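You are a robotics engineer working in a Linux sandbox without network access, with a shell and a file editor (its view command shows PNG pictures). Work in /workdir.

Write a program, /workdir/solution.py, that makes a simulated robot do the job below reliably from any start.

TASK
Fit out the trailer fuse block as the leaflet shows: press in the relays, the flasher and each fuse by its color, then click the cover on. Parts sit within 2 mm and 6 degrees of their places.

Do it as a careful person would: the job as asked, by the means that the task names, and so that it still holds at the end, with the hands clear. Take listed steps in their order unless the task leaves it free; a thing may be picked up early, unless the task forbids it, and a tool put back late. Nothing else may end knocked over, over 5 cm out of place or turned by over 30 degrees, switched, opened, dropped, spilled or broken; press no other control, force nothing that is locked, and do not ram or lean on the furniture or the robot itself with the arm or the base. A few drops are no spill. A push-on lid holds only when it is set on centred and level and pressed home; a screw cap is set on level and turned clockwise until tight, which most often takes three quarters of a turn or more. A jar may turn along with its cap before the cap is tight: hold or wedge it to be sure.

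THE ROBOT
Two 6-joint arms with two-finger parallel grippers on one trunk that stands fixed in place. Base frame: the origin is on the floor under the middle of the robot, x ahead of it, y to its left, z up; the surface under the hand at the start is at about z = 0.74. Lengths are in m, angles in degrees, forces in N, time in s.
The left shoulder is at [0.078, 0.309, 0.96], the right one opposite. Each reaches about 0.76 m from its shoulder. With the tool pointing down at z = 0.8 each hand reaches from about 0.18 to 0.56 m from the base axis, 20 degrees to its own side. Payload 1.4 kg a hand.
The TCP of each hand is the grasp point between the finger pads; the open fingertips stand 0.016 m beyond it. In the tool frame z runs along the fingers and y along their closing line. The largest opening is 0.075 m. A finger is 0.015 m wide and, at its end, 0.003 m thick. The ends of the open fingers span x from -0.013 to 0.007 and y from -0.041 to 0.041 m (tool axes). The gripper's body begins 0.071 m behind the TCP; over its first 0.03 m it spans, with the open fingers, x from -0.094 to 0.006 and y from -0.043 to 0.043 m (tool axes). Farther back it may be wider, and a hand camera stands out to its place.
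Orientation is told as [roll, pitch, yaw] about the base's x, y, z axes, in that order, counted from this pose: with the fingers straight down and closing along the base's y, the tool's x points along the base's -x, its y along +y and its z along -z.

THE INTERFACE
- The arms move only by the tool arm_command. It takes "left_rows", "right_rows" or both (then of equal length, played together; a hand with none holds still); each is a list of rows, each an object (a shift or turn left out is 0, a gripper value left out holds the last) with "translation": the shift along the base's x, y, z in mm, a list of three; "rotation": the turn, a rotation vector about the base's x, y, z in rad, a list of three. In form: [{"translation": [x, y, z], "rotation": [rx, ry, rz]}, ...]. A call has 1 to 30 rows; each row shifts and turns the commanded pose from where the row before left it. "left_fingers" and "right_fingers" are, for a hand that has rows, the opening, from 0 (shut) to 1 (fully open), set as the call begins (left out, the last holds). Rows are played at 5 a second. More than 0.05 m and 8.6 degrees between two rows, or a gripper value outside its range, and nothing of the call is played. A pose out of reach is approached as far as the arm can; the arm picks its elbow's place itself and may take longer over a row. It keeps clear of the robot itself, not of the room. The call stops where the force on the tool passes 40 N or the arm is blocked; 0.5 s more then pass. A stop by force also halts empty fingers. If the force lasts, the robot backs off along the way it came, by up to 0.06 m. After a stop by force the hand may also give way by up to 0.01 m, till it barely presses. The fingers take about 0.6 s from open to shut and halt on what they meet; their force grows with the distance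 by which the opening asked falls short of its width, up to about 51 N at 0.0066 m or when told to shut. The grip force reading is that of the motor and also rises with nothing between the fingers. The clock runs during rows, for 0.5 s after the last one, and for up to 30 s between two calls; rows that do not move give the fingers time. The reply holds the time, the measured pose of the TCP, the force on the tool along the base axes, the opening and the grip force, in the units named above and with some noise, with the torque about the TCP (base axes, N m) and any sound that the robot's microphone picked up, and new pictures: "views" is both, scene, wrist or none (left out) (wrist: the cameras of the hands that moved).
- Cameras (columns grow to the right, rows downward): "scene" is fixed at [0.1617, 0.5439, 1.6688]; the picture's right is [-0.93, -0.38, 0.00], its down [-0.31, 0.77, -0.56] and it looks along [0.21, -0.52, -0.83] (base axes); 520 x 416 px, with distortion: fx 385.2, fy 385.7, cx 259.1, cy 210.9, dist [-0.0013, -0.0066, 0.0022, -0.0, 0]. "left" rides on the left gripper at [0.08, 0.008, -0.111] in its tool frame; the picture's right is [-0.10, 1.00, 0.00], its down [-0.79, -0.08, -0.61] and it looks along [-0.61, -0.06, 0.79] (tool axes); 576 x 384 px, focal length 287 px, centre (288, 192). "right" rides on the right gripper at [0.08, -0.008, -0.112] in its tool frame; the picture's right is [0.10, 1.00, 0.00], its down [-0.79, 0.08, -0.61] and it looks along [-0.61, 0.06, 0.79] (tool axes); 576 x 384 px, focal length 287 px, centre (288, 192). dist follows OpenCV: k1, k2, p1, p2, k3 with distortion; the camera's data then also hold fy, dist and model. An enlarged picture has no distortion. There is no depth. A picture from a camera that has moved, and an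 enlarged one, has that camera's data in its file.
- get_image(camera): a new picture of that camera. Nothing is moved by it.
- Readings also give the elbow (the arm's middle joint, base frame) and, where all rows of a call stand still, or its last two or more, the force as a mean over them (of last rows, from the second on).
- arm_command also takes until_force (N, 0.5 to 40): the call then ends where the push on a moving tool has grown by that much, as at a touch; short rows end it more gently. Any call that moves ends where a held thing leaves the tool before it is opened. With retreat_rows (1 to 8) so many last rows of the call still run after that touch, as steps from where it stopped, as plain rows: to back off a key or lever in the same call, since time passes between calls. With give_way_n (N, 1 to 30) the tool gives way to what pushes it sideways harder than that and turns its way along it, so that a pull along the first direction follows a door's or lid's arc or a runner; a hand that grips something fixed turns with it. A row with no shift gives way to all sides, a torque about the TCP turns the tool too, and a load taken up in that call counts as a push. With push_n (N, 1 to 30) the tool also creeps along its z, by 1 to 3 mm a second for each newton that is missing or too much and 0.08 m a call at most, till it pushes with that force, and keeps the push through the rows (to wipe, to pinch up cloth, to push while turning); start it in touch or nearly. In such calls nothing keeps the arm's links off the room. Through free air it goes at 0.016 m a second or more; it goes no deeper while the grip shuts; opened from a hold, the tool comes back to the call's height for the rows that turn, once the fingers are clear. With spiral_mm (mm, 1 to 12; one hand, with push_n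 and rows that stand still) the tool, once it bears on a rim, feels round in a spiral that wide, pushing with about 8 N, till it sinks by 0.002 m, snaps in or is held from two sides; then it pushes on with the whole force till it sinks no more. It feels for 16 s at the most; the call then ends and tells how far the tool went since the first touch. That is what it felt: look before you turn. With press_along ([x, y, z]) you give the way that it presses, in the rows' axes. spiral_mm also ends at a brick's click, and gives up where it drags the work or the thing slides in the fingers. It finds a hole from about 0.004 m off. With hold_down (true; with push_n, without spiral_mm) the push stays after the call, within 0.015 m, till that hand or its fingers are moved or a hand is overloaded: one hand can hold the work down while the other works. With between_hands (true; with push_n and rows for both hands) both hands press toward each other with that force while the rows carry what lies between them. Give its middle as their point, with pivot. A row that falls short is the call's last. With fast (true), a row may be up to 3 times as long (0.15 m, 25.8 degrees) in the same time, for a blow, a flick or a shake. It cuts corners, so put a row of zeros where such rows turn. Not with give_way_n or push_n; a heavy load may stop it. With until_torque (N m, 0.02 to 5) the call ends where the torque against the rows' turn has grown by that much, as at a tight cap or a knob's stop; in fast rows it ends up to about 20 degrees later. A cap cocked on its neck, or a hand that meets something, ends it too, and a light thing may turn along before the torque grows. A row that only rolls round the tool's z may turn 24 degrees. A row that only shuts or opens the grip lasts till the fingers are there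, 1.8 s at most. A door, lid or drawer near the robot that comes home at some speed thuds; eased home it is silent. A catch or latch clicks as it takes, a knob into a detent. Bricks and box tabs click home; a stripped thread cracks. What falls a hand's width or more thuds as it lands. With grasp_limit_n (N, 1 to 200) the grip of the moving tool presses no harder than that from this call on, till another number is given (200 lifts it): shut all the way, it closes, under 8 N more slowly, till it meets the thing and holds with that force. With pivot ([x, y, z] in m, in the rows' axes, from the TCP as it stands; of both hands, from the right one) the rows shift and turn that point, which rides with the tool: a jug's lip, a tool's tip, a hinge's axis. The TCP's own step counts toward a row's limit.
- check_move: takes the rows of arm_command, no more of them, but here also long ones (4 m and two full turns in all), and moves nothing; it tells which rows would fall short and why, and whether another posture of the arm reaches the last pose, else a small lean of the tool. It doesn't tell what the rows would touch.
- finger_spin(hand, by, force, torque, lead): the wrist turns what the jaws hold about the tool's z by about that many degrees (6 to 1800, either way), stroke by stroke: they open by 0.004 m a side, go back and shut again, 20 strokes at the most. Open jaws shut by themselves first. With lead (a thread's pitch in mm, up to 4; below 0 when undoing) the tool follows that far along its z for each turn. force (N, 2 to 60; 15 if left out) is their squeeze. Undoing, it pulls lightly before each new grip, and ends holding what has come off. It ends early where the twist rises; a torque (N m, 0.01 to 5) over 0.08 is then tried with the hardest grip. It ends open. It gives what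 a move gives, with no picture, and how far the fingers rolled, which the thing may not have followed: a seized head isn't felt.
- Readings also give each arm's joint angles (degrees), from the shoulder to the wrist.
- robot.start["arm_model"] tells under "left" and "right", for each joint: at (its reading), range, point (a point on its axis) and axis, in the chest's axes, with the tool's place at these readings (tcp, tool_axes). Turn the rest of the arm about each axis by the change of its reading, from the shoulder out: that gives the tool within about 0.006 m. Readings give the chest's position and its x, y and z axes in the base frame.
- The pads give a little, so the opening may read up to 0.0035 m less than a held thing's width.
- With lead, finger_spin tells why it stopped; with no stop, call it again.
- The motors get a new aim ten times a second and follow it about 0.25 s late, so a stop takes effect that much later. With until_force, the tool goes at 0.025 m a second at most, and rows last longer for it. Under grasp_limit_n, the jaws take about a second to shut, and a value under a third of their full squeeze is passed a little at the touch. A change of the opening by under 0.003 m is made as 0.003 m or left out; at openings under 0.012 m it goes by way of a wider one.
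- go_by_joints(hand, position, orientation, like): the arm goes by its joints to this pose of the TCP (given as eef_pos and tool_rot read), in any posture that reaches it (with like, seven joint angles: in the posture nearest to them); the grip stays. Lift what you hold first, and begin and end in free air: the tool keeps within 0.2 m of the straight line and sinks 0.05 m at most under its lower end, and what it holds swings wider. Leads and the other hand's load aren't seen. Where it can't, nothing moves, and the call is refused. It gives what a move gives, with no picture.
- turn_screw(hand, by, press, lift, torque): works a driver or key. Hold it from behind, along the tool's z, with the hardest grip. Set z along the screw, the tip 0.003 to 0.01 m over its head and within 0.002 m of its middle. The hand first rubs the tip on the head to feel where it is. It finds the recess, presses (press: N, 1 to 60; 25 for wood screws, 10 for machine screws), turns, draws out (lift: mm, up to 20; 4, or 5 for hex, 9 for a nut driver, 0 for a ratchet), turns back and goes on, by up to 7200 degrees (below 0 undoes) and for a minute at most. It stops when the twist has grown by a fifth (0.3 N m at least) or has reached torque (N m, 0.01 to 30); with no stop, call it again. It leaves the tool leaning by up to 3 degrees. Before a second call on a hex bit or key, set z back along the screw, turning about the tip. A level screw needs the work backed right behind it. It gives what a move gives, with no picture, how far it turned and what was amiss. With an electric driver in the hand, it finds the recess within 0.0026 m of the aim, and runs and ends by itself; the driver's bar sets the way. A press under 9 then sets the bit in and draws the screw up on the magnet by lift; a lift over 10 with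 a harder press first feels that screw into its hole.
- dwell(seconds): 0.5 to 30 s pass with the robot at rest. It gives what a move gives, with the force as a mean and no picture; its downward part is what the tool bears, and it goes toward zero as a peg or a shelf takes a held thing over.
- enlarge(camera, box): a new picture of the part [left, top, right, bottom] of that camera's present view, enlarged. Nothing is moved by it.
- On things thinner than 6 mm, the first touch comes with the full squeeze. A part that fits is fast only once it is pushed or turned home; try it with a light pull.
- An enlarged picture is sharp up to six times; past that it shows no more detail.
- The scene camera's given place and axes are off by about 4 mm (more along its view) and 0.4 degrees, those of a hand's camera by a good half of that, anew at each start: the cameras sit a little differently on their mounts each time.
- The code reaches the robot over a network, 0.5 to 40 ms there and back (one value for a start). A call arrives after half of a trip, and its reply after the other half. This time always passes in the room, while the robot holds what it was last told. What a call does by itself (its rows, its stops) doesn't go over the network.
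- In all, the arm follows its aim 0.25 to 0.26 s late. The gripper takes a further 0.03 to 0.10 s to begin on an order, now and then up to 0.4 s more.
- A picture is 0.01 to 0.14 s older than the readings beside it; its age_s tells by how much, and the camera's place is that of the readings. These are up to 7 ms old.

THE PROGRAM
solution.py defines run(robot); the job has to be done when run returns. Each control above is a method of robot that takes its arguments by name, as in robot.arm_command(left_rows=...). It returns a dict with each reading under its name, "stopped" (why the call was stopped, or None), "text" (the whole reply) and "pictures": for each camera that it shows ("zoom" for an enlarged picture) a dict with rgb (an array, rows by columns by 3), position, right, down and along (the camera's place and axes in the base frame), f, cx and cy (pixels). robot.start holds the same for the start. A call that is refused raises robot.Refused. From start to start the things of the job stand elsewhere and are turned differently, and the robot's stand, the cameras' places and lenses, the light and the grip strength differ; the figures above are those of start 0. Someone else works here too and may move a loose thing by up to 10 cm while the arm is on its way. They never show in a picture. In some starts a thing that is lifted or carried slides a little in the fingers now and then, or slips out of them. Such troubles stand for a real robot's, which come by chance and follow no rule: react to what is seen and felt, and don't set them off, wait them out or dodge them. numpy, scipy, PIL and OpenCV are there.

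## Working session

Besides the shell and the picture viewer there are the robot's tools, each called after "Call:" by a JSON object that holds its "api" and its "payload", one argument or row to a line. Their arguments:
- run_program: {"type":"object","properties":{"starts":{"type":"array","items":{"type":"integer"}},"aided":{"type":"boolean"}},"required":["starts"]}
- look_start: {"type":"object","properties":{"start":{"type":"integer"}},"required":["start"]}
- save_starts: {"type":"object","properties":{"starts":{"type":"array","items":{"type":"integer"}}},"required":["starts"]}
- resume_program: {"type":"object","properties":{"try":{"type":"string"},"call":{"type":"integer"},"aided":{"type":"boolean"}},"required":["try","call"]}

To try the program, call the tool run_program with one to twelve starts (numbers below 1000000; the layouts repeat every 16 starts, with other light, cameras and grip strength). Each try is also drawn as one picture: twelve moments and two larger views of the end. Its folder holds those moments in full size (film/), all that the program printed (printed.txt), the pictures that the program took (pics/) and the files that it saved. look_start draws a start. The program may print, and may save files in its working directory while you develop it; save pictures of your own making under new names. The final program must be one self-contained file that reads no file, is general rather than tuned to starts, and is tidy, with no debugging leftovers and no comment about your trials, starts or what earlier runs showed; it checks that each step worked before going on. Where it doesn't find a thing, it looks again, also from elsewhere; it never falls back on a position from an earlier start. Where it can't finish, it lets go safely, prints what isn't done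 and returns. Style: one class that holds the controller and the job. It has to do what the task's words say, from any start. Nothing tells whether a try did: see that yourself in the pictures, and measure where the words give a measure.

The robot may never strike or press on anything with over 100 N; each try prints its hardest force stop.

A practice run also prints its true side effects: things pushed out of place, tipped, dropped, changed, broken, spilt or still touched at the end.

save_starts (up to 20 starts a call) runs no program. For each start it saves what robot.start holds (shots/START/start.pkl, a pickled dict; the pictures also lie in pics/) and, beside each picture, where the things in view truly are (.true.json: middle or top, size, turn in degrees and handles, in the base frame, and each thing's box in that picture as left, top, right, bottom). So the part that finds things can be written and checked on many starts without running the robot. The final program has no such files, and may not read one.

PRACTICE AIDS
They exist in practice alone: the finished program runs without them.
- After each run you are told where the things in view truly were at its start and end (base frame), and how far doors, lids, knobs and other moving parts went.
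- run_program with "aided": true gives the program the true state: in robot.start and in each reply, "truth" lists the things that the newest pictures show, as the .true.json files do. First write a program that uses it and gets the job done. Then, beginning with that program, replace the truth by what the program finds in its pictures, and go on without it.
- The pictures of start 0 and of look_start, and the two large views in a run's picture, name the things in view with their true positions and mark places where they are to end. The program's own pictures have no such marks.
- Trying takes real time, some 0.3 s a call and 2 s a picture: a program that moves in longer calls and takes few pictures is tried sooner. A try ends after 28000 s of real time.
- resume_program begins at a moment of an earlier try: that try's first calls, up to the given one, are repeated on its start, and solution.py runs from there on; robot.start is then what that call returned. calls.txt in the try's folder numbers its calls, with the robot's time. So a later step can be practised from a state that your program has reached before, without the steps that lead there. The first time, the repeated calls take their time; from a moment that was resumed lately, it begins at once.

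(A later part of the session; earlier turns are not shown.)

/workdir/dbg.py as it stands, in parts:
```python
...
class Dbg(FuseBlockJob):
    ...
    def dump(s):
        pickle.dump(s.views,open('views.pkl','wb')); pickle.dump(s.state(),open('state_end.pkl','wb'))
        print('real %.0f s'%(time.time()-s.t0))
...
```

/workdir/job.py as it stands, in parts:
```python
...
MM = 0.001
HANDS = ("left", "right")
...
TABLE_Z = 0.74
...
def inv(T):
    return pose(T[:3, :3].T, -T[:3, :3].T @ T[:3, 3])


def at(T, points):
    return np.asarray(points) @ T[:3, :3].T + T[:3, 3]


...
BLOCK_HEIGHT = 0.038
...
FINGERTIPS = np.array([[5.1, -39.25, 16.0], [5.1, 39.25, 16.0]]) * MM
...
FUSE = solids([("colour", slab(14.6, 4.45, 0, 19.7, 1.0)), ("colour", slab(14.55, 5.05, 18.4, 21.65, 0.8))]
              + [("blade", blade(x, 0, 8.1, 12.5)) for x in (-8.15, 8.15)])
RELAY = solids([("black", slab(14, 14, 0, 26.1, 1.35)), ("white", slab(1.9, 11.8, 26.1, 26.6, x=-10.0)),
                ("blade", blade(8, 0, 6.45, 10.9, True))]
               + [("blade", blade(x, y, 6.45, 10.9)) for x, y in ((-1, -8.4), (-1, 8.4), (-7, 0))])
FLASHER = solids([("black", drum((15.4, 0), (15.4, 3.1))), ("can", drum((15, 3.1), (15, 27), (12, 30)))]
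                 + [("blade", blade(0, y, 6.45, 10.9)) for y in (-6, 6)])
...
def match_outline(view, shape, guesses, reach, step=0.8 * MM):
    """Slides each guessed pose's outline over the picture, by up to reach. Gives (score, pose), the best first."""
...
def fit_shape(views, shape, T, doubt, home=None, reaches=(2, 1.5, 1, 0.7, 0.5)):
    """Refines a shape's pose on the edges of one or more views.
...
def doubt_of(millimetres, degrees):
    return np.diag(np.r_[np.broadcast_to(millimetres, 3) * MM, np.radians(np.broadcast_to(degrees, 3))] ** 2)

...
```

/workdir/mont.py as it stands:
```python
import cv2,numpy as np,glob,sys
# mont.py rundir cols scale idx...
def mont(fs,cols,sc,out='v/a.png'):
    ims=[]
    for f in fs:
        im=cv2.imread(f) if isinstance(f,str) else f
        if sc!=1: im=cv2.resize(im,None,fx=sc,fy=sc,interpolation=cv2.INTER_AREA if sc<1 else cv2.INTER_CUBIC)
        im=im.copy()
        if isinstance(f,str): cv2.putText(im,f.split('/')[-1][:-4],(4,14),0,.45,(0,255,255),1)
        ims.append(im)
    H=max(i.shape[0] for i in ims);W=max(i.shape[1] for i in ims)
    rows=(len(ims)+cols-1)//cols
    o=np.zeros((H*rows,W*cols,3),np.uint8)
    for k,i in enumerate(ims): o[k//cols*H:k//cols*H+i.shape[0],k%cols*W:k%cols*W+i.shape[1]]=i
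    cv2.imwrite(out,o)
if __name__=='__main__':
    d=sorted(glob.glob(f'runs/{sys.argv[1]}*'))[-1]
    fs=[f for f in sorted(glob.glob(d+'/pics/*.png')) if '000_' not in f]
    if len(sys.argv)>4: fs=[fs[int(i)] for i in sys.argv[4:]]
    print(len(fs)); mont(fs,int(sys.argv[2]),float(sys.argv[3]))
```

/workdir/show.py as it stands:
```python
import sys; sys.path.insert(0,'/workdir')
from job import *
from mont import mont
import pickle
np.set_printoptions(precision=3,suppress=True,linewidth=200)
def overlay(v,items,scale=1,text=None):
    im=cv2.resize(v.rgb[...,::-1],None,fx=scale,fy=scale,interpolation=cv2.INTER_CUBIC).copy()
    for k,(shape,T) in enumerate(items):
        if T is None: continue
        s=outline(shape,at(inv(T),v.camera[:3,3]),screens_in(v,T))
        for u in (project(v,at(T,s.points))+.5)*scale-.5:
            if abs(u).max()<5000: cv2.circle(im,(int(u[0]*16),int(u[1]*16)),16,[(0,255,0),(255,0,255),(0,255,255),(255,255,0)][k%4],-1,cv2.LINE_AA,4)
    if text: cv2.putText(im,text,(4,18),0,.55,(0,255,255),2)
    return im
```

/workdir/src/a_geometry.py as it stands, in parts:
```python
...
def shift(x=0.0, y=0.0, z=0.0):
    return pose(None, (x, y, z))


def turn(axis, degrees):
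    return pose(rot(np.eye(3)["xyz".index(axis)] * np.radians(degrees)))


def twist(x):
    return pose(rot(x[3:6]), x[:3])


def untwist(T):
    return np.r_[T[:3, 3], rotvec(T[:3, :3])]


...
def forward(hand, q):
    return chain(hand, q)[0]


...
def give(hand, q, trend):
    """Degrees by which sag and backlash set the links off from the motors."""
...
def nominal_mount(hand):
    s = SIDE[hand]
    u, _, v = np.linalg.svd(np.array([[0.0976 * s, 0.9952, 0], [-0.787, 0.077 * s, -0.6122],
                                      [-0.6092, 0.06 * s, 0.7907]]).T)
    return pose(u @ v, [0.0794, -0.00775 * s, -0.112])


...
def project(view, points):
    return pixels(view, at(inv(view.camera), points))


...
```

View /workdir/v/a.png

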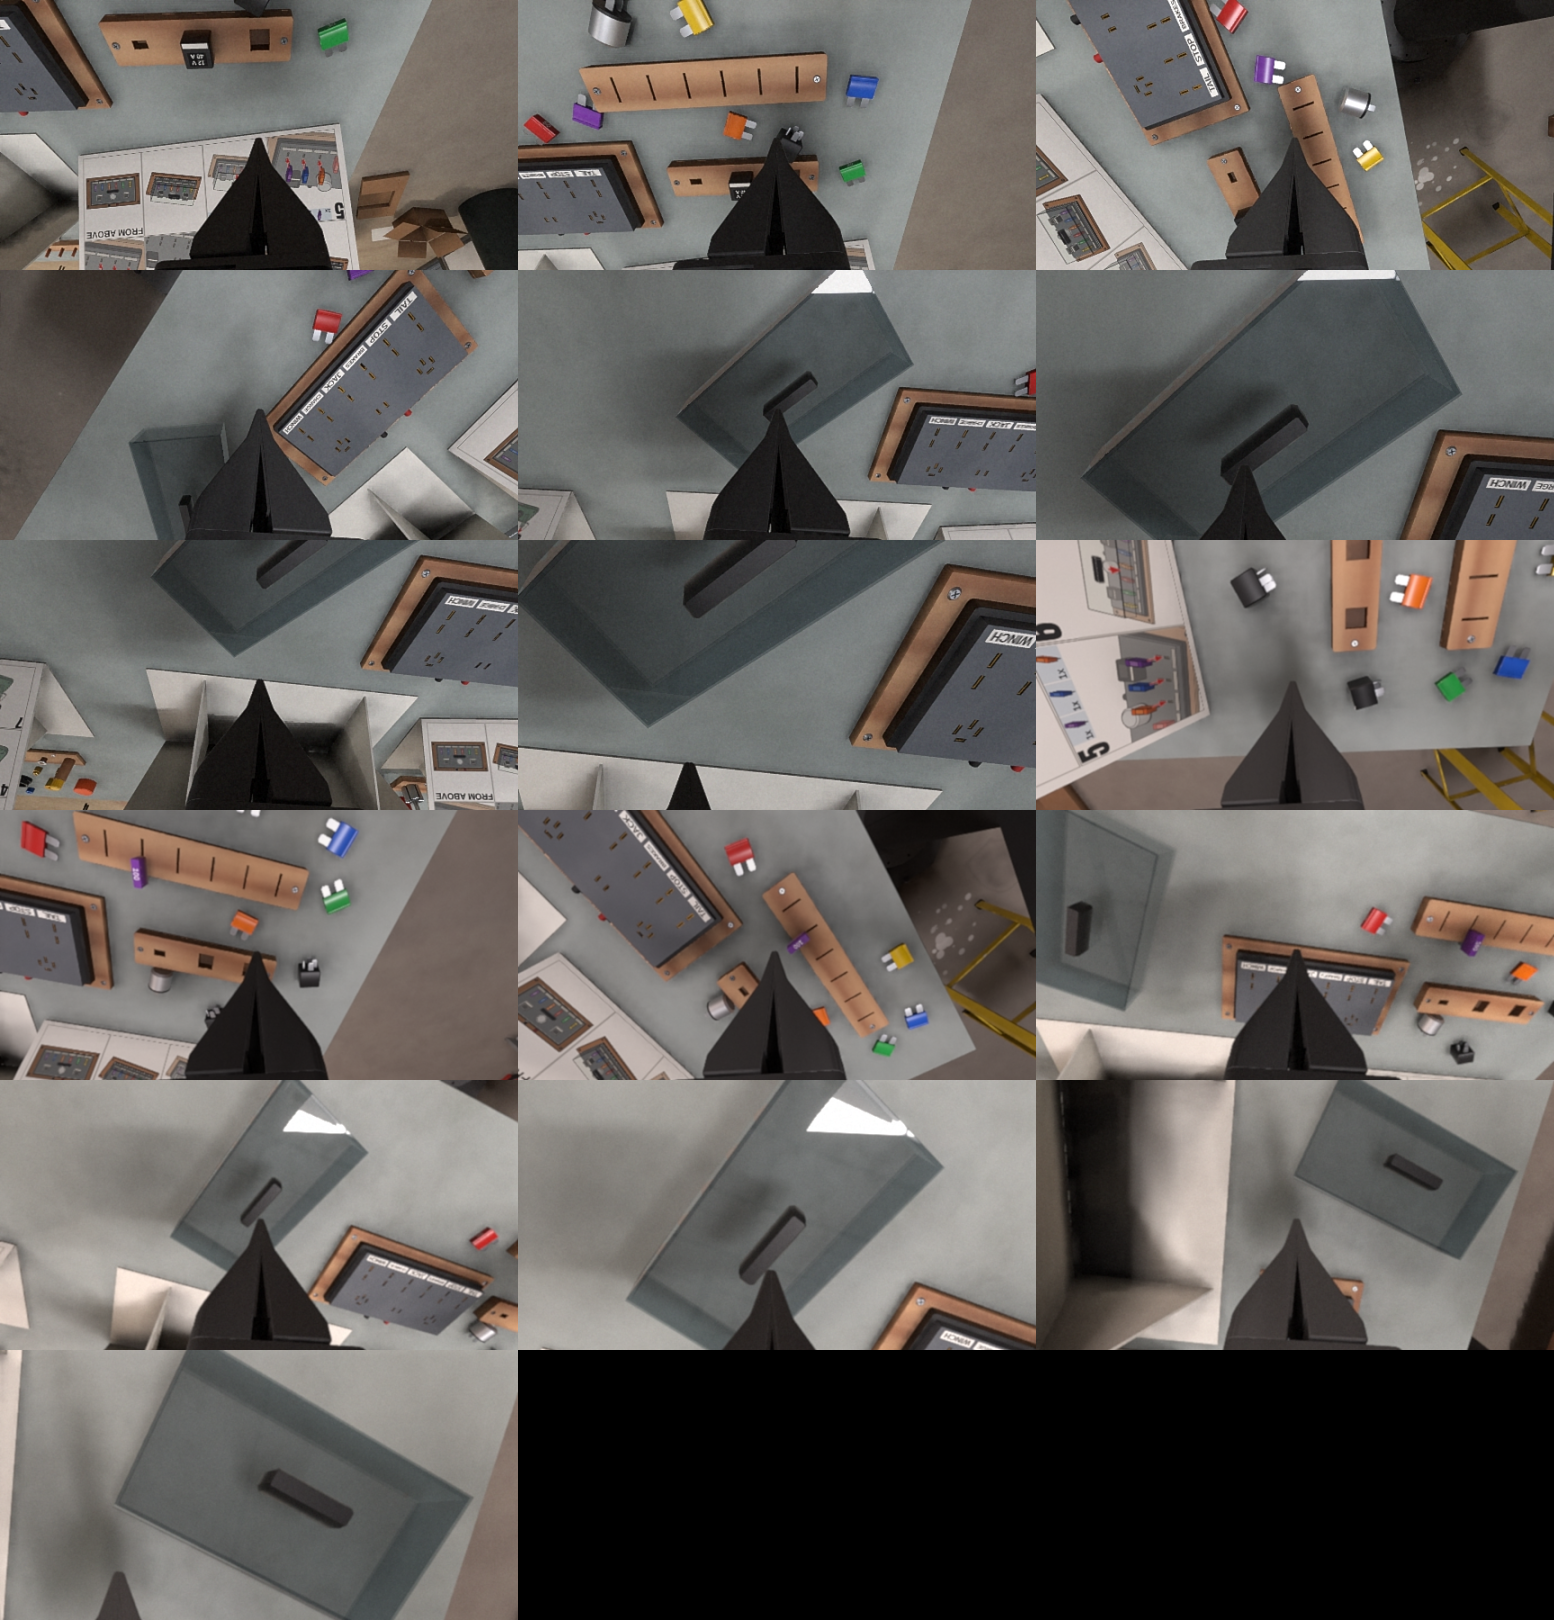

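```bash
cd /workdir; cut -c1-260 runs/015_start9/trace.txt | head -40; cat > t12.py <<'E'
from show import *
ims=[]
V=[v for v in pickle.load(open(f'runs/015_start9/views.pkl','rb')) if v.who=='learn_arm' and v.hand=='left']
for v in V[1::2]:
    ims.append(v.rgb[:,:,::-1]); print(v.camera[:3,3],v.f,v.motors)
mont(ims,3,.8)
E
python3 t12.py
```

```text
#5 t3.4 calibrated [ 0.5951 -0.2783  0.7778 -0.0015] rms 0.09722049859196136 [(array([ 0., -0., -0.,  0., -0.,  0.]), array([ 0., -0., -0.])), (array([ 0.  , -0.61, -0.43,  1.19, -0.42,  0.01]), array([ 0. ,  0.4, -0.6]))]
#5 t3.4 travel right [ 0.546 -0.311  0.88 ] ways 1 rows 12 room 0.080 0.022
#8 t7.3 calibrated [ 0.5968 -0.2811  0.7778 -0.6959] rms 0.5457035896778164 [(array([-0., -0., -0., -0., -0.,  0.]), array([-0., -0., -0.])), (array([ 0.  , -0.29, -0.55,  0.74, -0.36,  0.75]), array([ 0. ,  0.3, -0.7]))]
#8 t7.3 travel right [ 0.56  -0.254  0.886] ways 1 rows 5 room 0.076 0.022
#11 t9.4 calibrated [ 0.5963 -0.2807  0.7776  0.0829] rms 0.8610793379556705 [(array([-0., -0., -0., -0., -0.,  0.]), array([ 0., -0., -0.])), (array([-0.  , -0.27, -0.09,  0.59, -0.44, -0.22]), array([-1.9,  0.8, -1.6]))]
#11 t9.4 travel right [ 0.542 -0.251  0.88 ] ways 1 rows 10 room 0.075 0.022
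#14 t12.7 calibrated [ 0.5945 -0.2802  0.7777 -0.237 ] rms 1.1135587590158786 [(array([-0., -0., -0.,  0.,  0., -0.]), array([ 0., -0.,  0.])), (array([ 0.  , -0.42, -0.01,  0.64, -0.42,  0.11]), array([-0.4,  0.6, -0.7]))]
#14 t12.7 travel right [ 0.556 -0.33   0.874] ways 1 rows 10 room 0.054 0.022
#17 t15.7 calibrated [ 0.5924 -0.2789  0.7779 -0.105 ] rms 1.3730980114099478 [(array([-0., -0.,  0., -0., -0.,  0.]), array([-0.,  0.,  0.])), (array([ 0.  , -0.94,  0.57,  0.48, -0.55,  0.06]), array([ 0.4,  0.5, -0.2]))]
#17 t15.7 travel right [ 0.552 -0.274  0.886] ways 1 rows 6 room 0.067 0.022
#20 t18.1 calibrated [ 0.5921 -0.2792  0.778  -0.1703] rms 1.3812502339251806 [(array([-0.,  0.,  0.,  0.,  0.,  0.]), array([-0., -0., -0.])), (array([ 0.  , -0.93,  0.66,  0.38, -0.56,  0.06]), array([ 0.3,  0.3, -0.6]))]
#20 t18.1 calibrated [ 0.5934 -0.2786  0.7777 -0.0976] rms 1.4940585869676621 [(array([ 0., -0., -0.,  0., -0.,  0.]), array([-0.,  0.,  0.])), (array([ 0.  , -0.92,  0.23,  0.76, -0.56, -0.26]), array([ 1.6, -0.6,  1.5]))]
#20 t18.1 learn right True [162, 262, 190, 303, 253, 267]
#20 t18.1 travel left [ 0.493 -0.106  0.951] ways 1 rows 13 room 0.056 0.022
#20 t18.1 travel right [ 0.24 -0.46  0.96] ways 1 rows 11 room 0.040 0.022
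#24 t25.9 travel left [ 0.458 -0.109  1.006] ways 1 rows 4 room 0.183 0.022
#27 t27.4 travel left [ 0.451 -0.135  0.951] ways 1 rows 5 room 0.182 0.022
#30 t29.3 travel left [ 0.444 -0.163  0.966] ways 1 rows 10 room 0.175 0.022
#33 t32.1 calibrated [ 0.5943 -0.2984  0.7776 -2.3229] rms 1.3997268508442973 [(array([ 2.4 , -0.86, -0.49, -4.77,  3.42,  4.71]), array([-0.1, -0.7, -1.2])), (array([-2.12, -0.84,  0.09,  0.8 , -0.55, -0.16]), array([ 1.7, -0.6,  1.6]))]
#33 t32.1 travel left [ 0.444 -0.163  0.966] ways 1 rows 2 room 0.187 0.022
#36 t34.6 calibrated [ 0.5943 -0.2981  0.7776 -2.3002] rms 1.3370001121499853 [(array([ 2.4 , -0.82, -0.55, -4.81,  3.42,  4.8 ]), array([ 0.1, -0.6, -1.6])), (array([-2.09, -0.84,  0.09,  0.8 , -0.55, -0.16]), array([ 1.7, -0.6,  1.6]))]
#36 t34.6 calibrated [ 0.5943 -0.3003  0.7776 -2.5364] rms 1.3001707875987025 [(array([ 2.67, -0.95, -0.61, -4.74,  3.28,  4.98]), array([ 1.6, -0.2,  1.7])), (array([-2.32, -0.83,  0.08,  0.8 , -0.55, -0.15]), array([ 1.7, -0.6,  1.6]))]
#36 t34.6 learn left False [162, 262, 190, 303, 253, 267, 300, 308]
#36 t34.6 CHECKPOINT cal
#36 t34.6 none left 0.04 0.12
#36 t34.6 travel left [0.518 0.018 0.909] ways 1 rows 5 room 0.153 0.022
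#38 t37.8 travel left [0.478 0.053 0.952] ways 1 rows 14 room 0.142 0.022
#40 t41.4 travel left [ 0.344 -0.14   0.909] ways 1 rows 16 room 0.081 0.022
#42 t45.4 travel right [ 0.465 -0.316  0.952] ways 1 rows 18 room 0.041 0.022
#44 t50.0 travel right [ 0.485 -0.547  0.952] ways 1 rows 7 room 0.162 0.022
#47 t52.0 travel right [ 0.492 -0.585  0.91 ] ways 1 rows 14 room 0.154 0.022
[0.449 0.016 0.999] 630.2 [ 44.188  50.941  41.803  49.176  82.69  -33.157]
[ 0.424 -0.001  1.073] 699.6 [ 52.07   50.055  32.926  60.513  98.197 -45.881]
[ 0.382 -0.023  0.999] 635.0 [ 51.118  50.705  42.5    49.005  96.799 -16.571]
[ 0.332 -0.117  1.038] 642.4 [45.484 57.812 25.2   58.719 84.776 52.291]
[ 0.331 -0.115  1.028] 650.0 [42.926 57.554 30.442 61.955 81.75  48.014]
```

View /workdir/v/a.png

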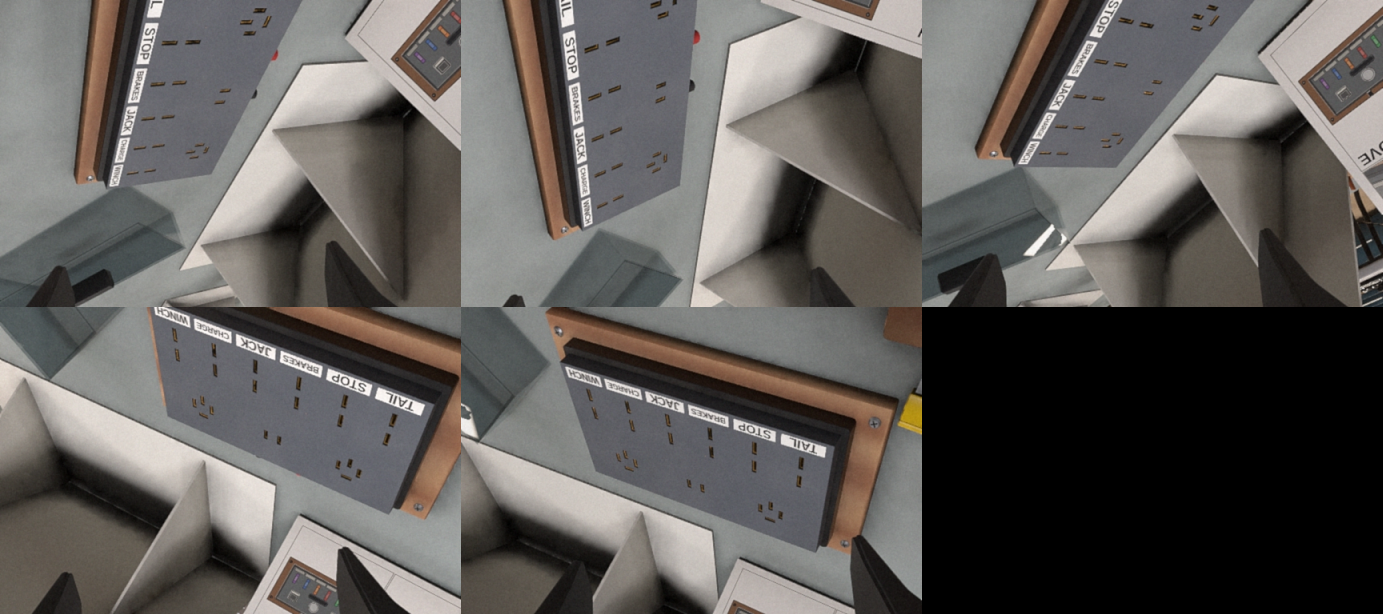

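```bash
cd /workdir; cat > t13.py <<'E'
from show import *
import glob
np.set_printoptions(precision=2,suppress=True,linewidth=200)
def cal(S,doubt):
    sight=S['sightings']
    slop = np.diag(np.r_[[0.6 * MM] * 3, [np.radians(0.12)] * 3] ** 2)
    whiten = [np.linalg.inv(np.linalg.cholesky(slop + s.fit.spread)) for s in sight]
    def unpack(x):
        arms = {hand: (y[:6], nominal_mount(hand) @ twist(y[6:])) for hand, y in zip(HANDS, x[4:].reshape(2, 12))}
        return shift(*x[:3]) @ turn("z", x[3]), arms
    def misfit(x):
        block, arms = unpack(x)
        out = [x[4:] / np.tile(doubt, 2), [(x[2] - TABLE_Z - BLOCK_HEIGHT) / (1.0 * MM), x[3] / 10]]
        for s, W in zip(sight, whiten):
            offsets, mount = arms[s.hand]
            out.append(W @ untwist(inv(forward(s.hand, s.links + offsets) @ mount @ s.fit.pose) @ block))
        for hand, arm in S['arms'].items():
            if arm.fingertips is not None:
                tips = at(inv(arms[hand][1]), FINGERTIPS)
                out.append((tips[:, :2] / tips[:, 2:] - arm.fingertips).ravel() / 0.0015)
        return np.concatenate(out)
    r=least_squares(misfit, np.r_[S['block'][:3, 3], 0, np.zeros(24)],x_scale=np.r_[[MM] * 3, 1, doubt, doubt]); x=r.x
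    print('  ',(x[:3]*1000).round(1),x[3].round(2),'rms %.2f'%misfit(x)[26:].std(),*[(y[:6], (y[6:9] / MM).round(1)) for y in x[4:].reshape(2, 12)])
if __name__=='__main__':
  for f in sorted(glob.glob('runs/01[45]_*/state_end.pkl'))+['runs/009_start3/state_end.pkl','runs/009_start14/state_end.pkl']:
    S=pickle.load(open(f,'rb'))
    if len(S['sightings'])<5: continue
    print(f,len(S['sightings']))
    cal(S,np.r_[0.8, 0.7, 0.7, 2.5, 2.5, 2.5, [1.7 * MM] * 3, [np.radians(0.25)] * 3])
    cal(S,np.r_[0.4, 0.7, 0.7, 4,4,4, [1.7 * MM] * 3, [np.radians(0.25)] * 3])
E
python3 t13.py | sed 's/array//g'
```

```text
runs/015_start12/state_end.pkl 11
   [ 389.7 -143.1  775.6] -1.69 rms 3.38 (([ 0.79, -0.57,  1.15, -1.92, -2.24,  1.94]), ([-0.7, -1.1, -7.7])) (([-1.37, -0.69,  1.38,  0.91,  1.26, -1.14]), ([ 1.4, -0. , -4.4]))
   [ 389.7 -142.3  775.7] -1.6 rms 3.38 (([ 0.74, -0.67,  1.32, -1.95, -2.24,  1.98]), ([-0.7, -1.1, -7.8])) (([-1.23, -0.65,  1.28,  0.95,  1.28, -1.11]), ([ 1.4, -0. , -4.4]))
runs/015_start2/state_end.pkl 10
   [ 551.4 -105.4  777.4] -2.28 rms 1.44 (([ 2.22, -0.2 , -1.14, -4.23, -1.19, -2.09]), ([-0.2,  1.5, -3. ])) (([-2.23, -0.61,  0.05,  0.96,  0.61, -7.86]), ([ 0.2, -0.3,  0.2]))
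   [ 551.6 -103.3  777.5] -2.11 rms 1.48 (([ 2.03, -0.49, -0.61, -4.4 , -1.23, -2.09]), ([-0.2,  1.4, -3.2])) (([-2.  , -0.48, -0.22,  1.04,  0.64, -7.85]), ([ 0.2, -0.2,  0.3]))
runs/015_start5/state_end.pkl 11
   [ 493.8 -194.6  779.2] -2.43 rms 1.56 (([ 1.6 , -0.65, -0.96, -1.53,  0.13, -0.62]), ([ 1.3, -1.5, -0.4])) (([-3.34, -0.89, -0.36,  2.38, -2.11,  2.5 ]), ([-1. , -0.9, -0.4]))
   [ 494.4 -192.8  779.4] -2.26 rms 1.59 (([ 1.45, -0.83, -0.67, -1.58,  0.12, -0.6 ]), ([ 1.3, -1.5, -0.6])) (([-3.1 , -0.78, -0.63,  2.49, -2.07,  2.56]), ([-1. , -0.9, -0.2]))
runs/015_start9/state_end.pkl 8
   [ 594.5 -299.5  777.6] -2.48 rms 1.30 (([ 2.61, -0.96, -0.62, -4.66,  3.23,  4.97]), ([ 1.6, -0.3,  1.7])) (([-2.23, -0.81,  0.05,  0.79, -0.55, -0.17]), ([ 1.8, -0.6,  1.7]))
   [ 595.5 -294.5  777.9] -2.04 rms 1.37 (([ 2.22, -1.3 , -0.27, -4.31,  3.01,  5.03]), ([ 1.9, -1.1,  1.3])) (([-1.68, -0.66, -0.29,  0.92, -0.52, -0.06]), ([ 1.8, -0.6,  1.8]))
runs/009_start3/state_end.pkl 11
   [ 449.4 -285.6  778. ] -0.83 rms 1.01 (([ 1.17, -0.86,  0.03, -2.04,  1.88,  1.34]), ([ 0.3, -0.3, -4.2])) (([-0.55, -0.68, -0.38, -0.02,  0.57, -0.48]), ([-0.6, -1. , -3.9]))
   [ 449.8 -284.9  778.1] -0.77 rms 1.01 (([ 1.11, -0.94,  0.17, -2.09,  1.87,  1.34]), ([ 0.3, -0.3, -4.2])) (([-0.46, -0.63, -0.47,  0.01,  0.58, -0.46]), ([-0.6, -1. , -3.8]))
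runs/009_start14/state_end.pkl 11
   [ 391.4 -229.1  777.8] -0.98 rms 1.81 (([ 1.55, -0.68,  0.73,  0.11,  4.38, -2.73]), ([ 0.6,  0.8, -1.9])) (([-1.23, -1.01,  0.3 ,  1.16, -2.97,  0.17]), ([-0.1, -0.3,  4.5]))
   [ 391.9 -228.1  777.8] -0.87 rms 1.82 (([ 1.45, -0.78,  0.89,  0.09,  4.37, -2.71]), ([ 0.6,  0.8, -2. ])) (([-1.08, -0.91,  0.13,  1.21, -2.96,  0.2 ]), ([-0.1, -0.3,  4.6]))
```

```bash
cd /workdir; cat > t12.py <<'E'
from show import *
import json,glob
ims=[]
for s in (2,9,12):
    th={}
    for g in glob.glob(f'shots/{s}/pics/*true*'):
        for t in json.load(open(g))['things']: th[tuple(t['centre'])]=t
    V=[v for v in pickle.load(open(f'runs/015_start{s}/views.pkl','rb')) if v.who=='body']
    for v in V[1:5]:
        im=v.rgb[:260,:,::-1].copy()
        for c in th:
            u=project(v,np.array(c)); cv2.drawMarker(im,(int(u[0]),int(u[1])),(255,255,0),0,9,1)
        cv2.putText(im,f'{s} {v.hand} {v.motors.round()}',(4,250),0,.5,(0,255,255),1)
        ims.append(im)
mont(ims,3,.9)
E
python3 t12.py
```

```text
(no output)
```

View /workdir/v/a.png

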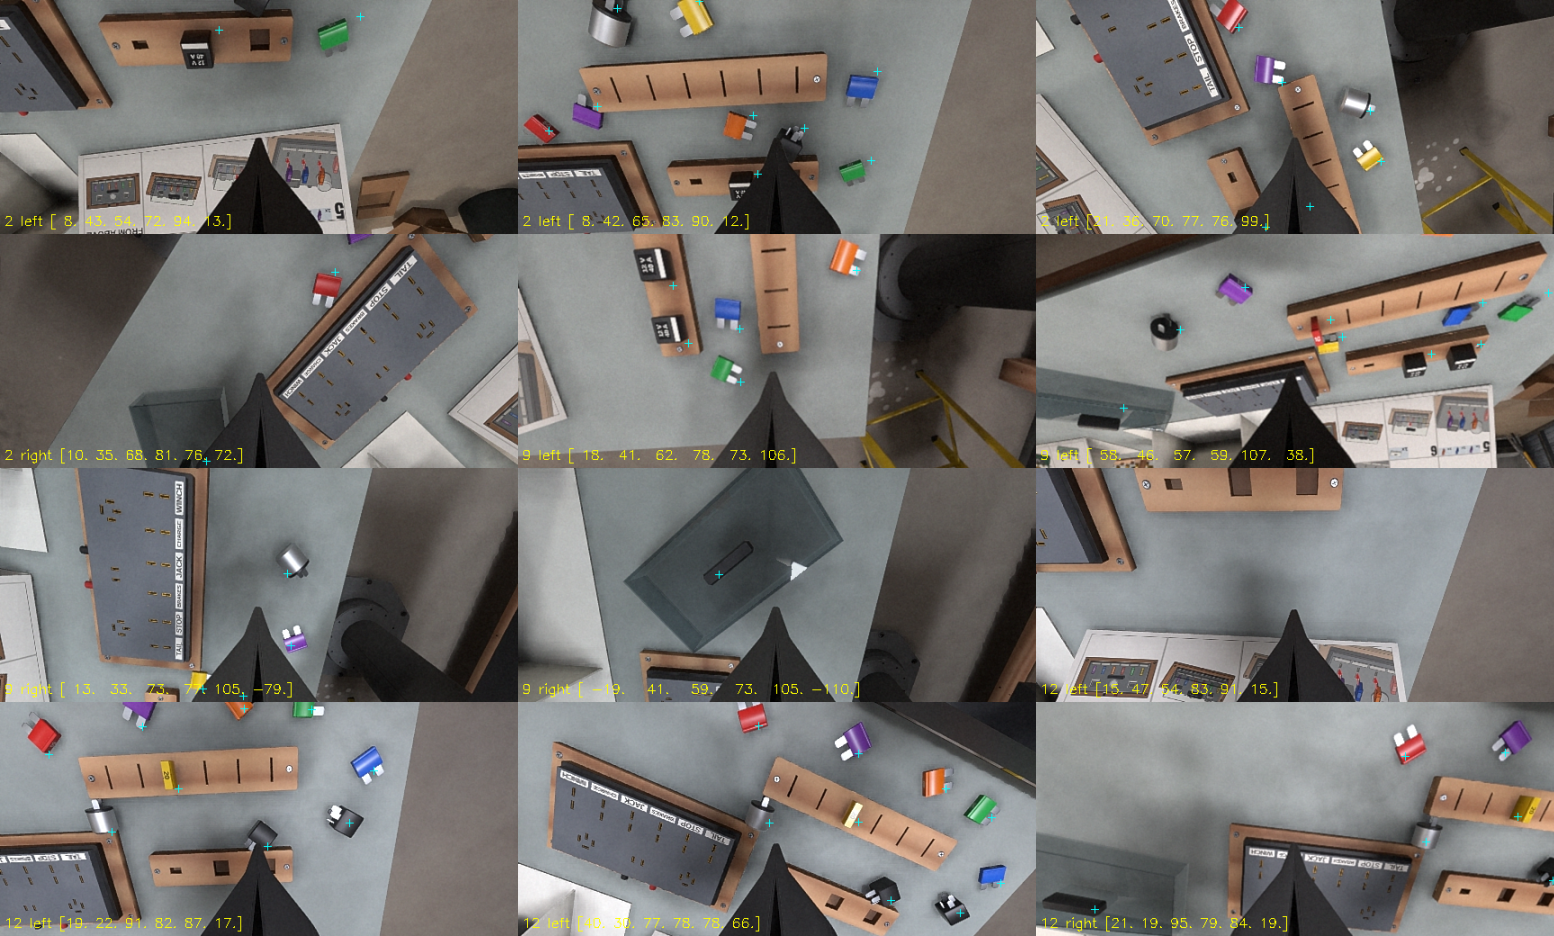

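```bash
cd /workdir; cat > tr.py <<'E'
from show import *
import json,glob
SH={'maxi fuse':FUSE,'cube relay':RELAY,'flasher can':FLASHER}
def mid(shape): return (shape.corners.min(0)+shape.corners.max(0))/2
def truth_of(s):
    th={}
    for g in glob.glob(f'/workdir/shots/{s%16}/pics/*true*'):
        for t in json.load(open(g))['things']: th[tuple(t['centre'])]=t
    return list(th.values())
def truth_poses(t):
    sh=SH[t['name']]; c=np.array(t['centre'])
    if t['tilt']<20: return [shift(*c)@turn('z',t['yaw']+90)@shift(*-mid(sh))]
    return [shift(*c)@turn('z',t['yaw']+90+a)@turn('x',b*t['tilt'])@shift(*-mid(sh)) for a in(0,180) for b in(1,-1)]
E
cat > t14.py <<'E'
from tr import *
obs={}
for s in (2,5,9,12):
    V=[v for v in pickle.load(open(f'runs/015_start{s}/views.pkl','rb')) if v.who=='body' or (v.who=='learn_arm' and v.f<300)]
    S=pickle.load(open(f'runs/015_start{s}/state_end.pkl','rb'))
    O=[];ims=[]
    for v in V:
        a=S['arms'][v.hand]; links=v.motors+give(v.hand,v.motors,v.trend)
        v.camera=forward(v.hand,links+a.offsets)@a.mount; it=[]
        for t in truth_of(s):
            if t['name']!='maxi fuse': continue
            G=truth_poses(t); u=project(v,G[0][:3,3])
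            if not(15<u[0]<560 and 10<u[1]<240) or np.linalg.norm(G[0][:3,3]-v.camera[:3,3])>.5: continue
            sc,T=match_outline(v,FUSE,G,.032)[0]
            f=fit_shape([v],FUSE,T,doubt_of(2,2),reaches=(2,1.5,1))
            if f is None or sc<2.2: continue
            O.append((v.hand,links,np.array(t['centre']),(project(v,at(f.pose,mid(FUSE)))-v.centre)/v.f,sc)); it.append((FUSE,f.pose))
        if it: ims.append(overlay(v,it)[:260])
    obs[s]=O; print(s,len(O),[o[0][0]+'%.1f'%o[-1] for o in O])
pickle.dump(obs,open('v/obs.pkl','wb'))
E
python3 t14.py
```

```text
2 17 ['r4.0', 'r4.1', 'r6.1', 'r5.9', 'l2.6', 'l3.0', 'l3.4', 'l4.2', 'l3.5', 'l4.7', 'l4.7', 'l3.4', 'l4.2', 'l4.6', 'l4.3', 'l4.5', 'r5.3']
5 22 ['r3.9', 'r5.4', 'r3.4', 'r5.6', 'l3.3', 'l6.0', 'l4.4', 'l4.9', 'l4.1', 'l5.6', 'l4.8', 'l4.6', 'l6.3', 'l4.2', 'l5.6', 'l3.8', 'l5.5', 'l5.1', 'l4.6', 'l2.3', 'r4.7', 'r3.1']
9 17 ['r4.7', 'r2.2', 'r5.4', 'r4.5', 'l5.0', 'l5.6', 'l4.8', 'l3.2', 'l5.4', 'l4.6', 'l5.4', 'l5.1', 'l2.8', 'l2.3', 'l3.3', 'l4.1', 'r3.9']
12 21 ['r5.0', 'r4.6', 'r7.3', 'l3.8', 'l4.4', 'l5.2', 'l5.6', 'l6.1', 'l4.1', 'l4.1', 'l5.3', 'l3.8', 'l3.1', 'l5.0', 'l4.6', 'l5.2', 'l5.0', 'l5.4', 'r5.0', 'r5.8', 'r6.5']
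```

```bash
cd /workdir; cat > t15.py <<'E'
from tr import *
np.set_printoptions(precision=1,suppress=True,linewidth=220)
obs=pickle.load(open('v/obs.pkl','rb'))
def cal(S,O,doubt,w=1):
    sight=S['sightings']; n=len(doubt)
    slop = np.diag(np.r_[[0.6 * MM] * 3, [np.radians(0.12)] * 3] ** 2)
    whiten = [np.linalg.inv(np.linalg.cholesky(slop + s.fit.spread)) for s in sight]
    def cam(y,h,links):
        sh=shift(*SHOULDER*[1,-SIDE[h],1])
        return sh@twist(y[12:18])@inv(sh)@forward(h,links+y[:6]+y[18:24]*np.radians(links-[10,30,90,50,90,0]))@twist(np.r_[0,0,0,y[24:27]])@nominal_mount(h)@twist(y[6:12])
    def misfit(x,split=False):
        block=shift(*x[:3])@turn('z',x[3]); Y=dict(zip(HANDS,x[4:].reshape(2,n)))
        out = [x[4:] / np.tile(doubt, 2), [(x[2] - TABLE_Z - BLOCK_HEIGHT) / (1.0 * MM), x[3] / 10]]
        a=np.concatenate([W @ untwist(inv(cam(Y[s.hand],s.hand,s.links) @ s.fit.pose) @ block) for s, W in zip(sight, whiten)])
        b=[]
        for h,links,c,uv,sc in O:
            p=at(inv(cam(Y[h],h,links)),c); b.append((p[:2]-uv*p[2])/MM)
        b=np.concatenate(b)
        if split: return a,b
        for hand, arm in S['arms'].items():
            if arm.fingertips is not None:
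                tips = at(inv(nominal_mount(hand)@twist(Y[hand][6:12])), FINGERTIPS)
                out.append((tips[:, :2] / tips[:, 2:] - arm.fingertips).ravel() / 0.0015)
        return np.concatenate(out+[a,b*w])
    r=least_squares(misfit, np.r_[S['block'][:3, 3], 0, np.zeros(2*n)],x_scale=np.r_[[MM] * 3, 1, doubt, doubt],loss='soft_l1',f_scale=3); x=r.x
    a,b=misfit(x,True)
    print('  ',(x[:3]*1000).round(1),x[3].round(2),'cost %.0f rms %.2f parts med %.2f'%(r.cost,a.std(),np.median(abs(b))))
    for y in x[4:].reshape(2,n): print('       ',y[:6],'m',y[6:9]/MM,'base',y[12:15]/MM,np.degrees(y[15:18]),'scale',y[18:24],'tool',np.degrees(y[24:27]))
e=1e-7
for s in obs:
    S=pickle.load(open(f'runs/015_start{s}/state_end.pkl','rb')); print(s)
    J=np.r_[2,2,2,4,4,4, [1.7 * MM] * 3, [np.radians(0.25)] * 3]
    cal(S,obs[s],np.r_[J,[e]*6,[e]*6,[e]*3])
    cal(S,obs[s],np.r_[J,[.01]*3,[.02]*3,[e]*6,[e]*3])
    cal(S,obs[s],np.r_[J,[e]*6,[2]*6,[e]*3])
E
python3 t15.py
```

```text
2
   [549.1 -83.  778.3] 0.23 cost 256 rms 2.63 parts med 1.73
        [ 0.8 -3.7  5.6 -6.8 -0.9 -1.1] m [ 0.1  1.3 -7.8] base [-0.  0. -0.] [ 0. -0. -0.] scale [ 0.  0. -0. -0. -0. -0.] tool [-0. -0. -0.]
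        [ 0.2  0.4 -1.8  1.5  0.6 -8. ] m [0.2 0.2 0.8] base [0. 0. 0.] [-0. -0.  0.] scale [-0. -0.  0. -0.  0. -0.] tool [ 0.  0. -0.]
   [547.9 -81.5 776.5] -0.22 cost 64 rms 1.19 parts med 0.78
        [-0.3 -0.2 -1.  -3.9 -2.4 -2.3] m [-0.5  1.2 -3.1] base [-18.9   2.   -4. ] [ 0.7 -1.   0.1] scale [ 0. -0.  0.  0. -0.  0.] tool [-0.  0. -0.]
        [-0.3 -0.1  1.   0.2  0.2 -8.1] m [ 0.3 -0.4  0. ] base [3.9 8.3 2.1] [-0.3 -0.7 -0.1] scale [ 0. -0.  0. -0. -0. -0.] tool [ 0. -0. -0.]
   [547.7 -83.2 779.1] -0.23 cost 155 rms 1.98 parts med 0.93
        [ 0.2 -5.8  7.4 -8.7 -1.4 -1.7] m [-0.9  1.5 -4.2] base [-0. -0. -0.] [ 0. -0. -0.] scale [ 1.3 -0.5 -2.5  0.1 -0.6 -0. ] tool [-0.  0. -0.]
        [ 0.2  0.4 -1.8  1.9  0.6 -7.6] m [0.5 0.1 0.1] base [0. 0. 0.] [-0. -0.  0.] scale [-0.1  0.5  1.  -0.4  0.6 -0.1] tool [ 0.  0. -0.]
5
   [ 497.2 -181.8  777.8] -0.61 cost 227 rms 2.53 parts med 1.23
        [ 0.7 -1.9  1.6 -2.4  0.5  0.2] m [ 1.3 -1.8 -1.2] base [-0.  0. -0.] [ 0. -0. -0.] scale [ 0.  0. -0.  0.  0.  0.] tool [ 0. -0.  0.]
        [-2.   0.2 -1.9  2.6 -2.2  2. ] m [-0.9 -0.8  0.7] base [ 0.  0. -0.] [ 0. -0. -0.] scale [-0. -0.  0.  0.  0.  0.] tool [-0. -0. -0.]
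   [ 498.4 -179.   776.3] 0.01 cost 78 rms 1.43 parts med 0.40
        [-0.1  0.6 -1.3 -1.6  0.1  0.1] m [ 1.3 -1.6 -0.5] base [-11.7   2.2  -2.6] [-0.3 -1.   0. ] scale [-0.  0. -0.  0.  0.  0.] tool [ 0. -0.  0.]
        [-0.6 -0.1 -1.1  3.2 -2.2  2.5] m [-1.1 -0.9 -0.8] base [ 8.8 -3.8 -7.9] [ 0.2 -0.9 -0.2] scale [-0.  0. -0.  0.  0.  0.] tool [-0. -0. -0.]
   [ 497.4 -181.1  778.1] -0.77 cost 104 rms 1.59 parts med 0.71
        [ 0.1 -2.   2.1 -3.4  0.3  0.1] m [ 1.6 -1.5 -1.4] base [-0.  0. -0.] [ 0. -0. -0.] scale [ 0.8 -1.4 -1.7  0.1  0.9  0.1] tool [ 0. -0.  0.]
        [-1.7  0.7 -2.3  2.6 -2.1  2.5] m [-1.1 -0.9 -1.1] base [ 0. -0.  0.] [-0. -0. -0.] scale [-0.5 -0.2  0.7  0.9  0.8  0.4] tool [-0. -0. -0.]
9
   [ 597.4 -281.8  775.2] -0.53 cost 260 rms 1.75 parts med 0.99
        [ 1.7 -4.2  5.5 -6.7  3.1  5.8] m [ 1.5 -2.1  0.2] base [-0.  0. -0.] [ 0.  0. -0.] scale [ 0.  0. -0.  0. -0. -0.] tool [ 0. -0. -0.]
        [-0.4 -0.1 -0.5  0.6 -0.6 -0.2] m [ 1.8 -0.5  2.1] base [ 0. -0.  0.] [-0. -0. -0.] scale [ 0. -0.  0. -0.  0. -0.] tool [ 0. -0.  0.]
   [ 598.2 -280.   776.4] -0.04 cost 209 rms 1.33 parts med 0.52
        [ 0.4 -1.5  2.7 -6.6  3.   5.5] m [ 1.2 -0.6  1.8] base [-17.1  -1.    1.4] [-0.3 -0.9 -0.1] scale [-0.  0.  0. -0. -0. -0.] tool [-0. -0. -0.]
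        [ 0.1  0.3  0.8 -0.5 -0.9 -0.1] m [ 1.7 -0.6  1.4] base [ 3.2 -3.2  5.2] [-0.4 -0.7  0. ] scale [ 0. -0.  0. -0. -0. -0.] tool [ 0. -0.  0.]
   [ 597.3 -281.4  775.7] -0.53 cost 225 rms 1.25 parts med 0.54
        [  1.6  -6.9   9.7 -10.4   3.2   5.6] m [ 0.3 -1.2  1.2] base [-0.  0. -0.] [-0. -0. -0.] scale [ 0.4 -0.6 -1.7  0.  -0.9  0.1] tool [-0. -0. -0.]
        [-0.2 -0.1 -0.5  0.8 -0.5 -0.2] m [ 1.8 -0.3  1.5] base [ 0. -0.  0.] [-0. -0. -0.] scale [ 0.4  0.9  1.1  0.1  0.6 -0.1] tool [0. 0. 0.]
12
   [ 399.3 -136.2  774.7] -0.8 cost 675 rms 4.34 parts med 2.60
        [-0.3  0.1  0.  -1.  -1.8  1.7] m [-0.2 -2.5 -7.7] base [0. 0. 0.] [0. 0. 0.] scale [ 0. -0.  0. -0. -0. -0.] tool [-0. -0. -0.]
        [-0.8  1.5 -1.4  1.3  1.4 -1.2] m [ 1.  -0.5 -4.2] base [0. 0. 0.] [-0. -0. -0.] scale [-0. -0.  0. -0.  0. -0.] tool [ 0. -0. -0.]
   [ 401.4 -131.7  777.4] -0.43 cost 421 rms 3.84 parts med 1.74
        [ 0.2 -1.4  2.7 -3.3 -3.5  2.7] m [-1.  -1.5 -7.4] base [ 9.4  7.6 10.9] [ 1.6 -0.7 -0.1] scale [ 0. -0.  0.  0. -0. -0.] tool [-0. -0. -0.]
        [ 0.7 -2.   3.5 -1.2  0.9 -0.4] m [ 1.3 -0.1 -4.1] base [21.  -0.9 11.1] [-1.   0.8  0.2] scale [ 0. -0.  0. -0. -0. -0.] tool [0. 0. 0.]
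   [ 397.4 -135.5  777.7] -0.13 cost 404 rms 2.87 parts med 1.73
        [-1.  -0.6  0.2 -0.4 -2.   2.2] m [-0.9 -2.2 -7. ] base [ 0.  0. -0.] [ 0. -0.  0.] scale [ 0.9  0.  -0.1 -1.6 -1.4 -0.2] tool [-0. -0. -0.]
        [-0.9  0.4 -1.3  2.1  0.8 -2.5] m [ 3.3 -0.1 -3.4] base [0. 0. 0.] [-0. -0. -0.] scale [-0.2 -2.6 -1.5 -3.3 -0.5 -0.8] tool [0. 0. 0.]
```

```bash
cd /workdir; cat > t16.py <<'E'
from tr import *
for s in range(16):
    r=pickle.load(open(f'shots/{s}/start.pkl','rb'))
    o=[]
    for h in HANDS:
        told=np.delete(r[f'{h}_joint angles'],2)
        o.append(((forward(h,told)[:3,3]-r[f'{h}_eef_pos'])*1000).round(1))
    print(s,*o,r['chest position'],r['arm_model']['left'] if s in(2,) else '')
E
python3 t16.py; grep -n "chest" runs/015_start2/calls.txt | head -2
```

```text
0 [ 0.2  0.2 -0.1] [-0.   0.1 -0.3] [0.0001, -0.0001, 0.96] 
1 [-0.2 -0.2 -0.1] [-0.1  0.1  0. ] [0.0, 0.0, 0.96] 
2 [ 0.2 -0.1  0.3] [-0.  -0.3 -0.1] [0.0, -0.0001, 0.9601] {'at': [10.79, 6.22, 0.0, 101.45, 73.08, 90.7, 10.37], 'range': [[-148.0, 173.0], [-88.0, 118.0], [0.0, 0.0], [2.0, 175.0], [-88.0, 88.0], [2.0, 178.0], [-118.0, 118.0]], 'point': [[0.06, 0.3, -0.0409], [0.0796, 0.2962, 0.0], [0.0796, 0.2962, 0.0], [0.1078, 0.2909, 0.2624], [0.355, 0.2438, 0.2452], [0.3928, 0.2366, 0.1707], [0.3536, 0.2445, 0.1359]], 'axis': [[0.0, 0.0, -1.0], [0.1872, 0.9823, 0.0], [0.0, 0.0, 0.0], [0.1872, 0.9823, 0.0], [0.1872, 0.9823, 0.0], [0.9822, -0.1872, -0.0132], [0.0107, -0.0145, 0.9998]], 'slides': [False, False, False, False, False, False, False], 'tcp': [0.3082, 0.2467, 0.0054], 'tool_axes': [[-0.9999, 0.0072, 0.0108], [0.0074, 0.9999, 0.0144], [-0.0107, 0.0145, -0.9998]]}
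3 [ 0.   0.2 -0. ] [-0.2 -0.1 -0.2] [0.0, 0.0002, 0.96] 
4 [ 0.1  0.4 -0.3] [0.1 0.1 0.1] [-0.0001, -0.0001, 0.9599] 
5 [-0.1  0.1 -0.1] [-0.1  0.1  0. ] [0.0, 0.0001, 0.9598] 
6 [ 0.1 -0.   0.2] [0.1 0.1 0.2] [0.0, -0.0, 0.9599] 
7 [ 0.1 -0.3 -0.2] [-0.2 -0.1  0.3] [-0.0001, -0.0, 0.9599] 
8 [-0.2  0.1 -0.2] [0.1 0.1 0.2] [0.0002, 0.0, 0.9599] 
9 [-0.1  0.3 -0.2] [0.3 0.1 0.1] [-0.0001, 0.0001, 0.9598] 
10 [ 0.1  0.4 -0.3] [ 0.1  0.2 -0.2] [0.0001, 0.0001, 0.96] 
11 [-0.1 -0.  -0.1] [-0.2  0.2 -0.2] [0.0, -0.0001, 0.9601] 
12 [-0.1 -0.1 -0.2] [-0.3  0.1  0.1] [-0.0, 0.0, 0.96] 
13 [-0.3  0.1 -0. ] [0.  0.  0.1] [0.0001, 0.0001, 0.9601] 
14 [-0.1 -0.2 -0.1] [ 0.   0.  -0.1] [-0.0002, -0.0, 0.9599] 
15 [ 0.1 -0.1 -0.1] [0.1 0.3 0. ] [0.0001, 0.0001, 0.96] 
```

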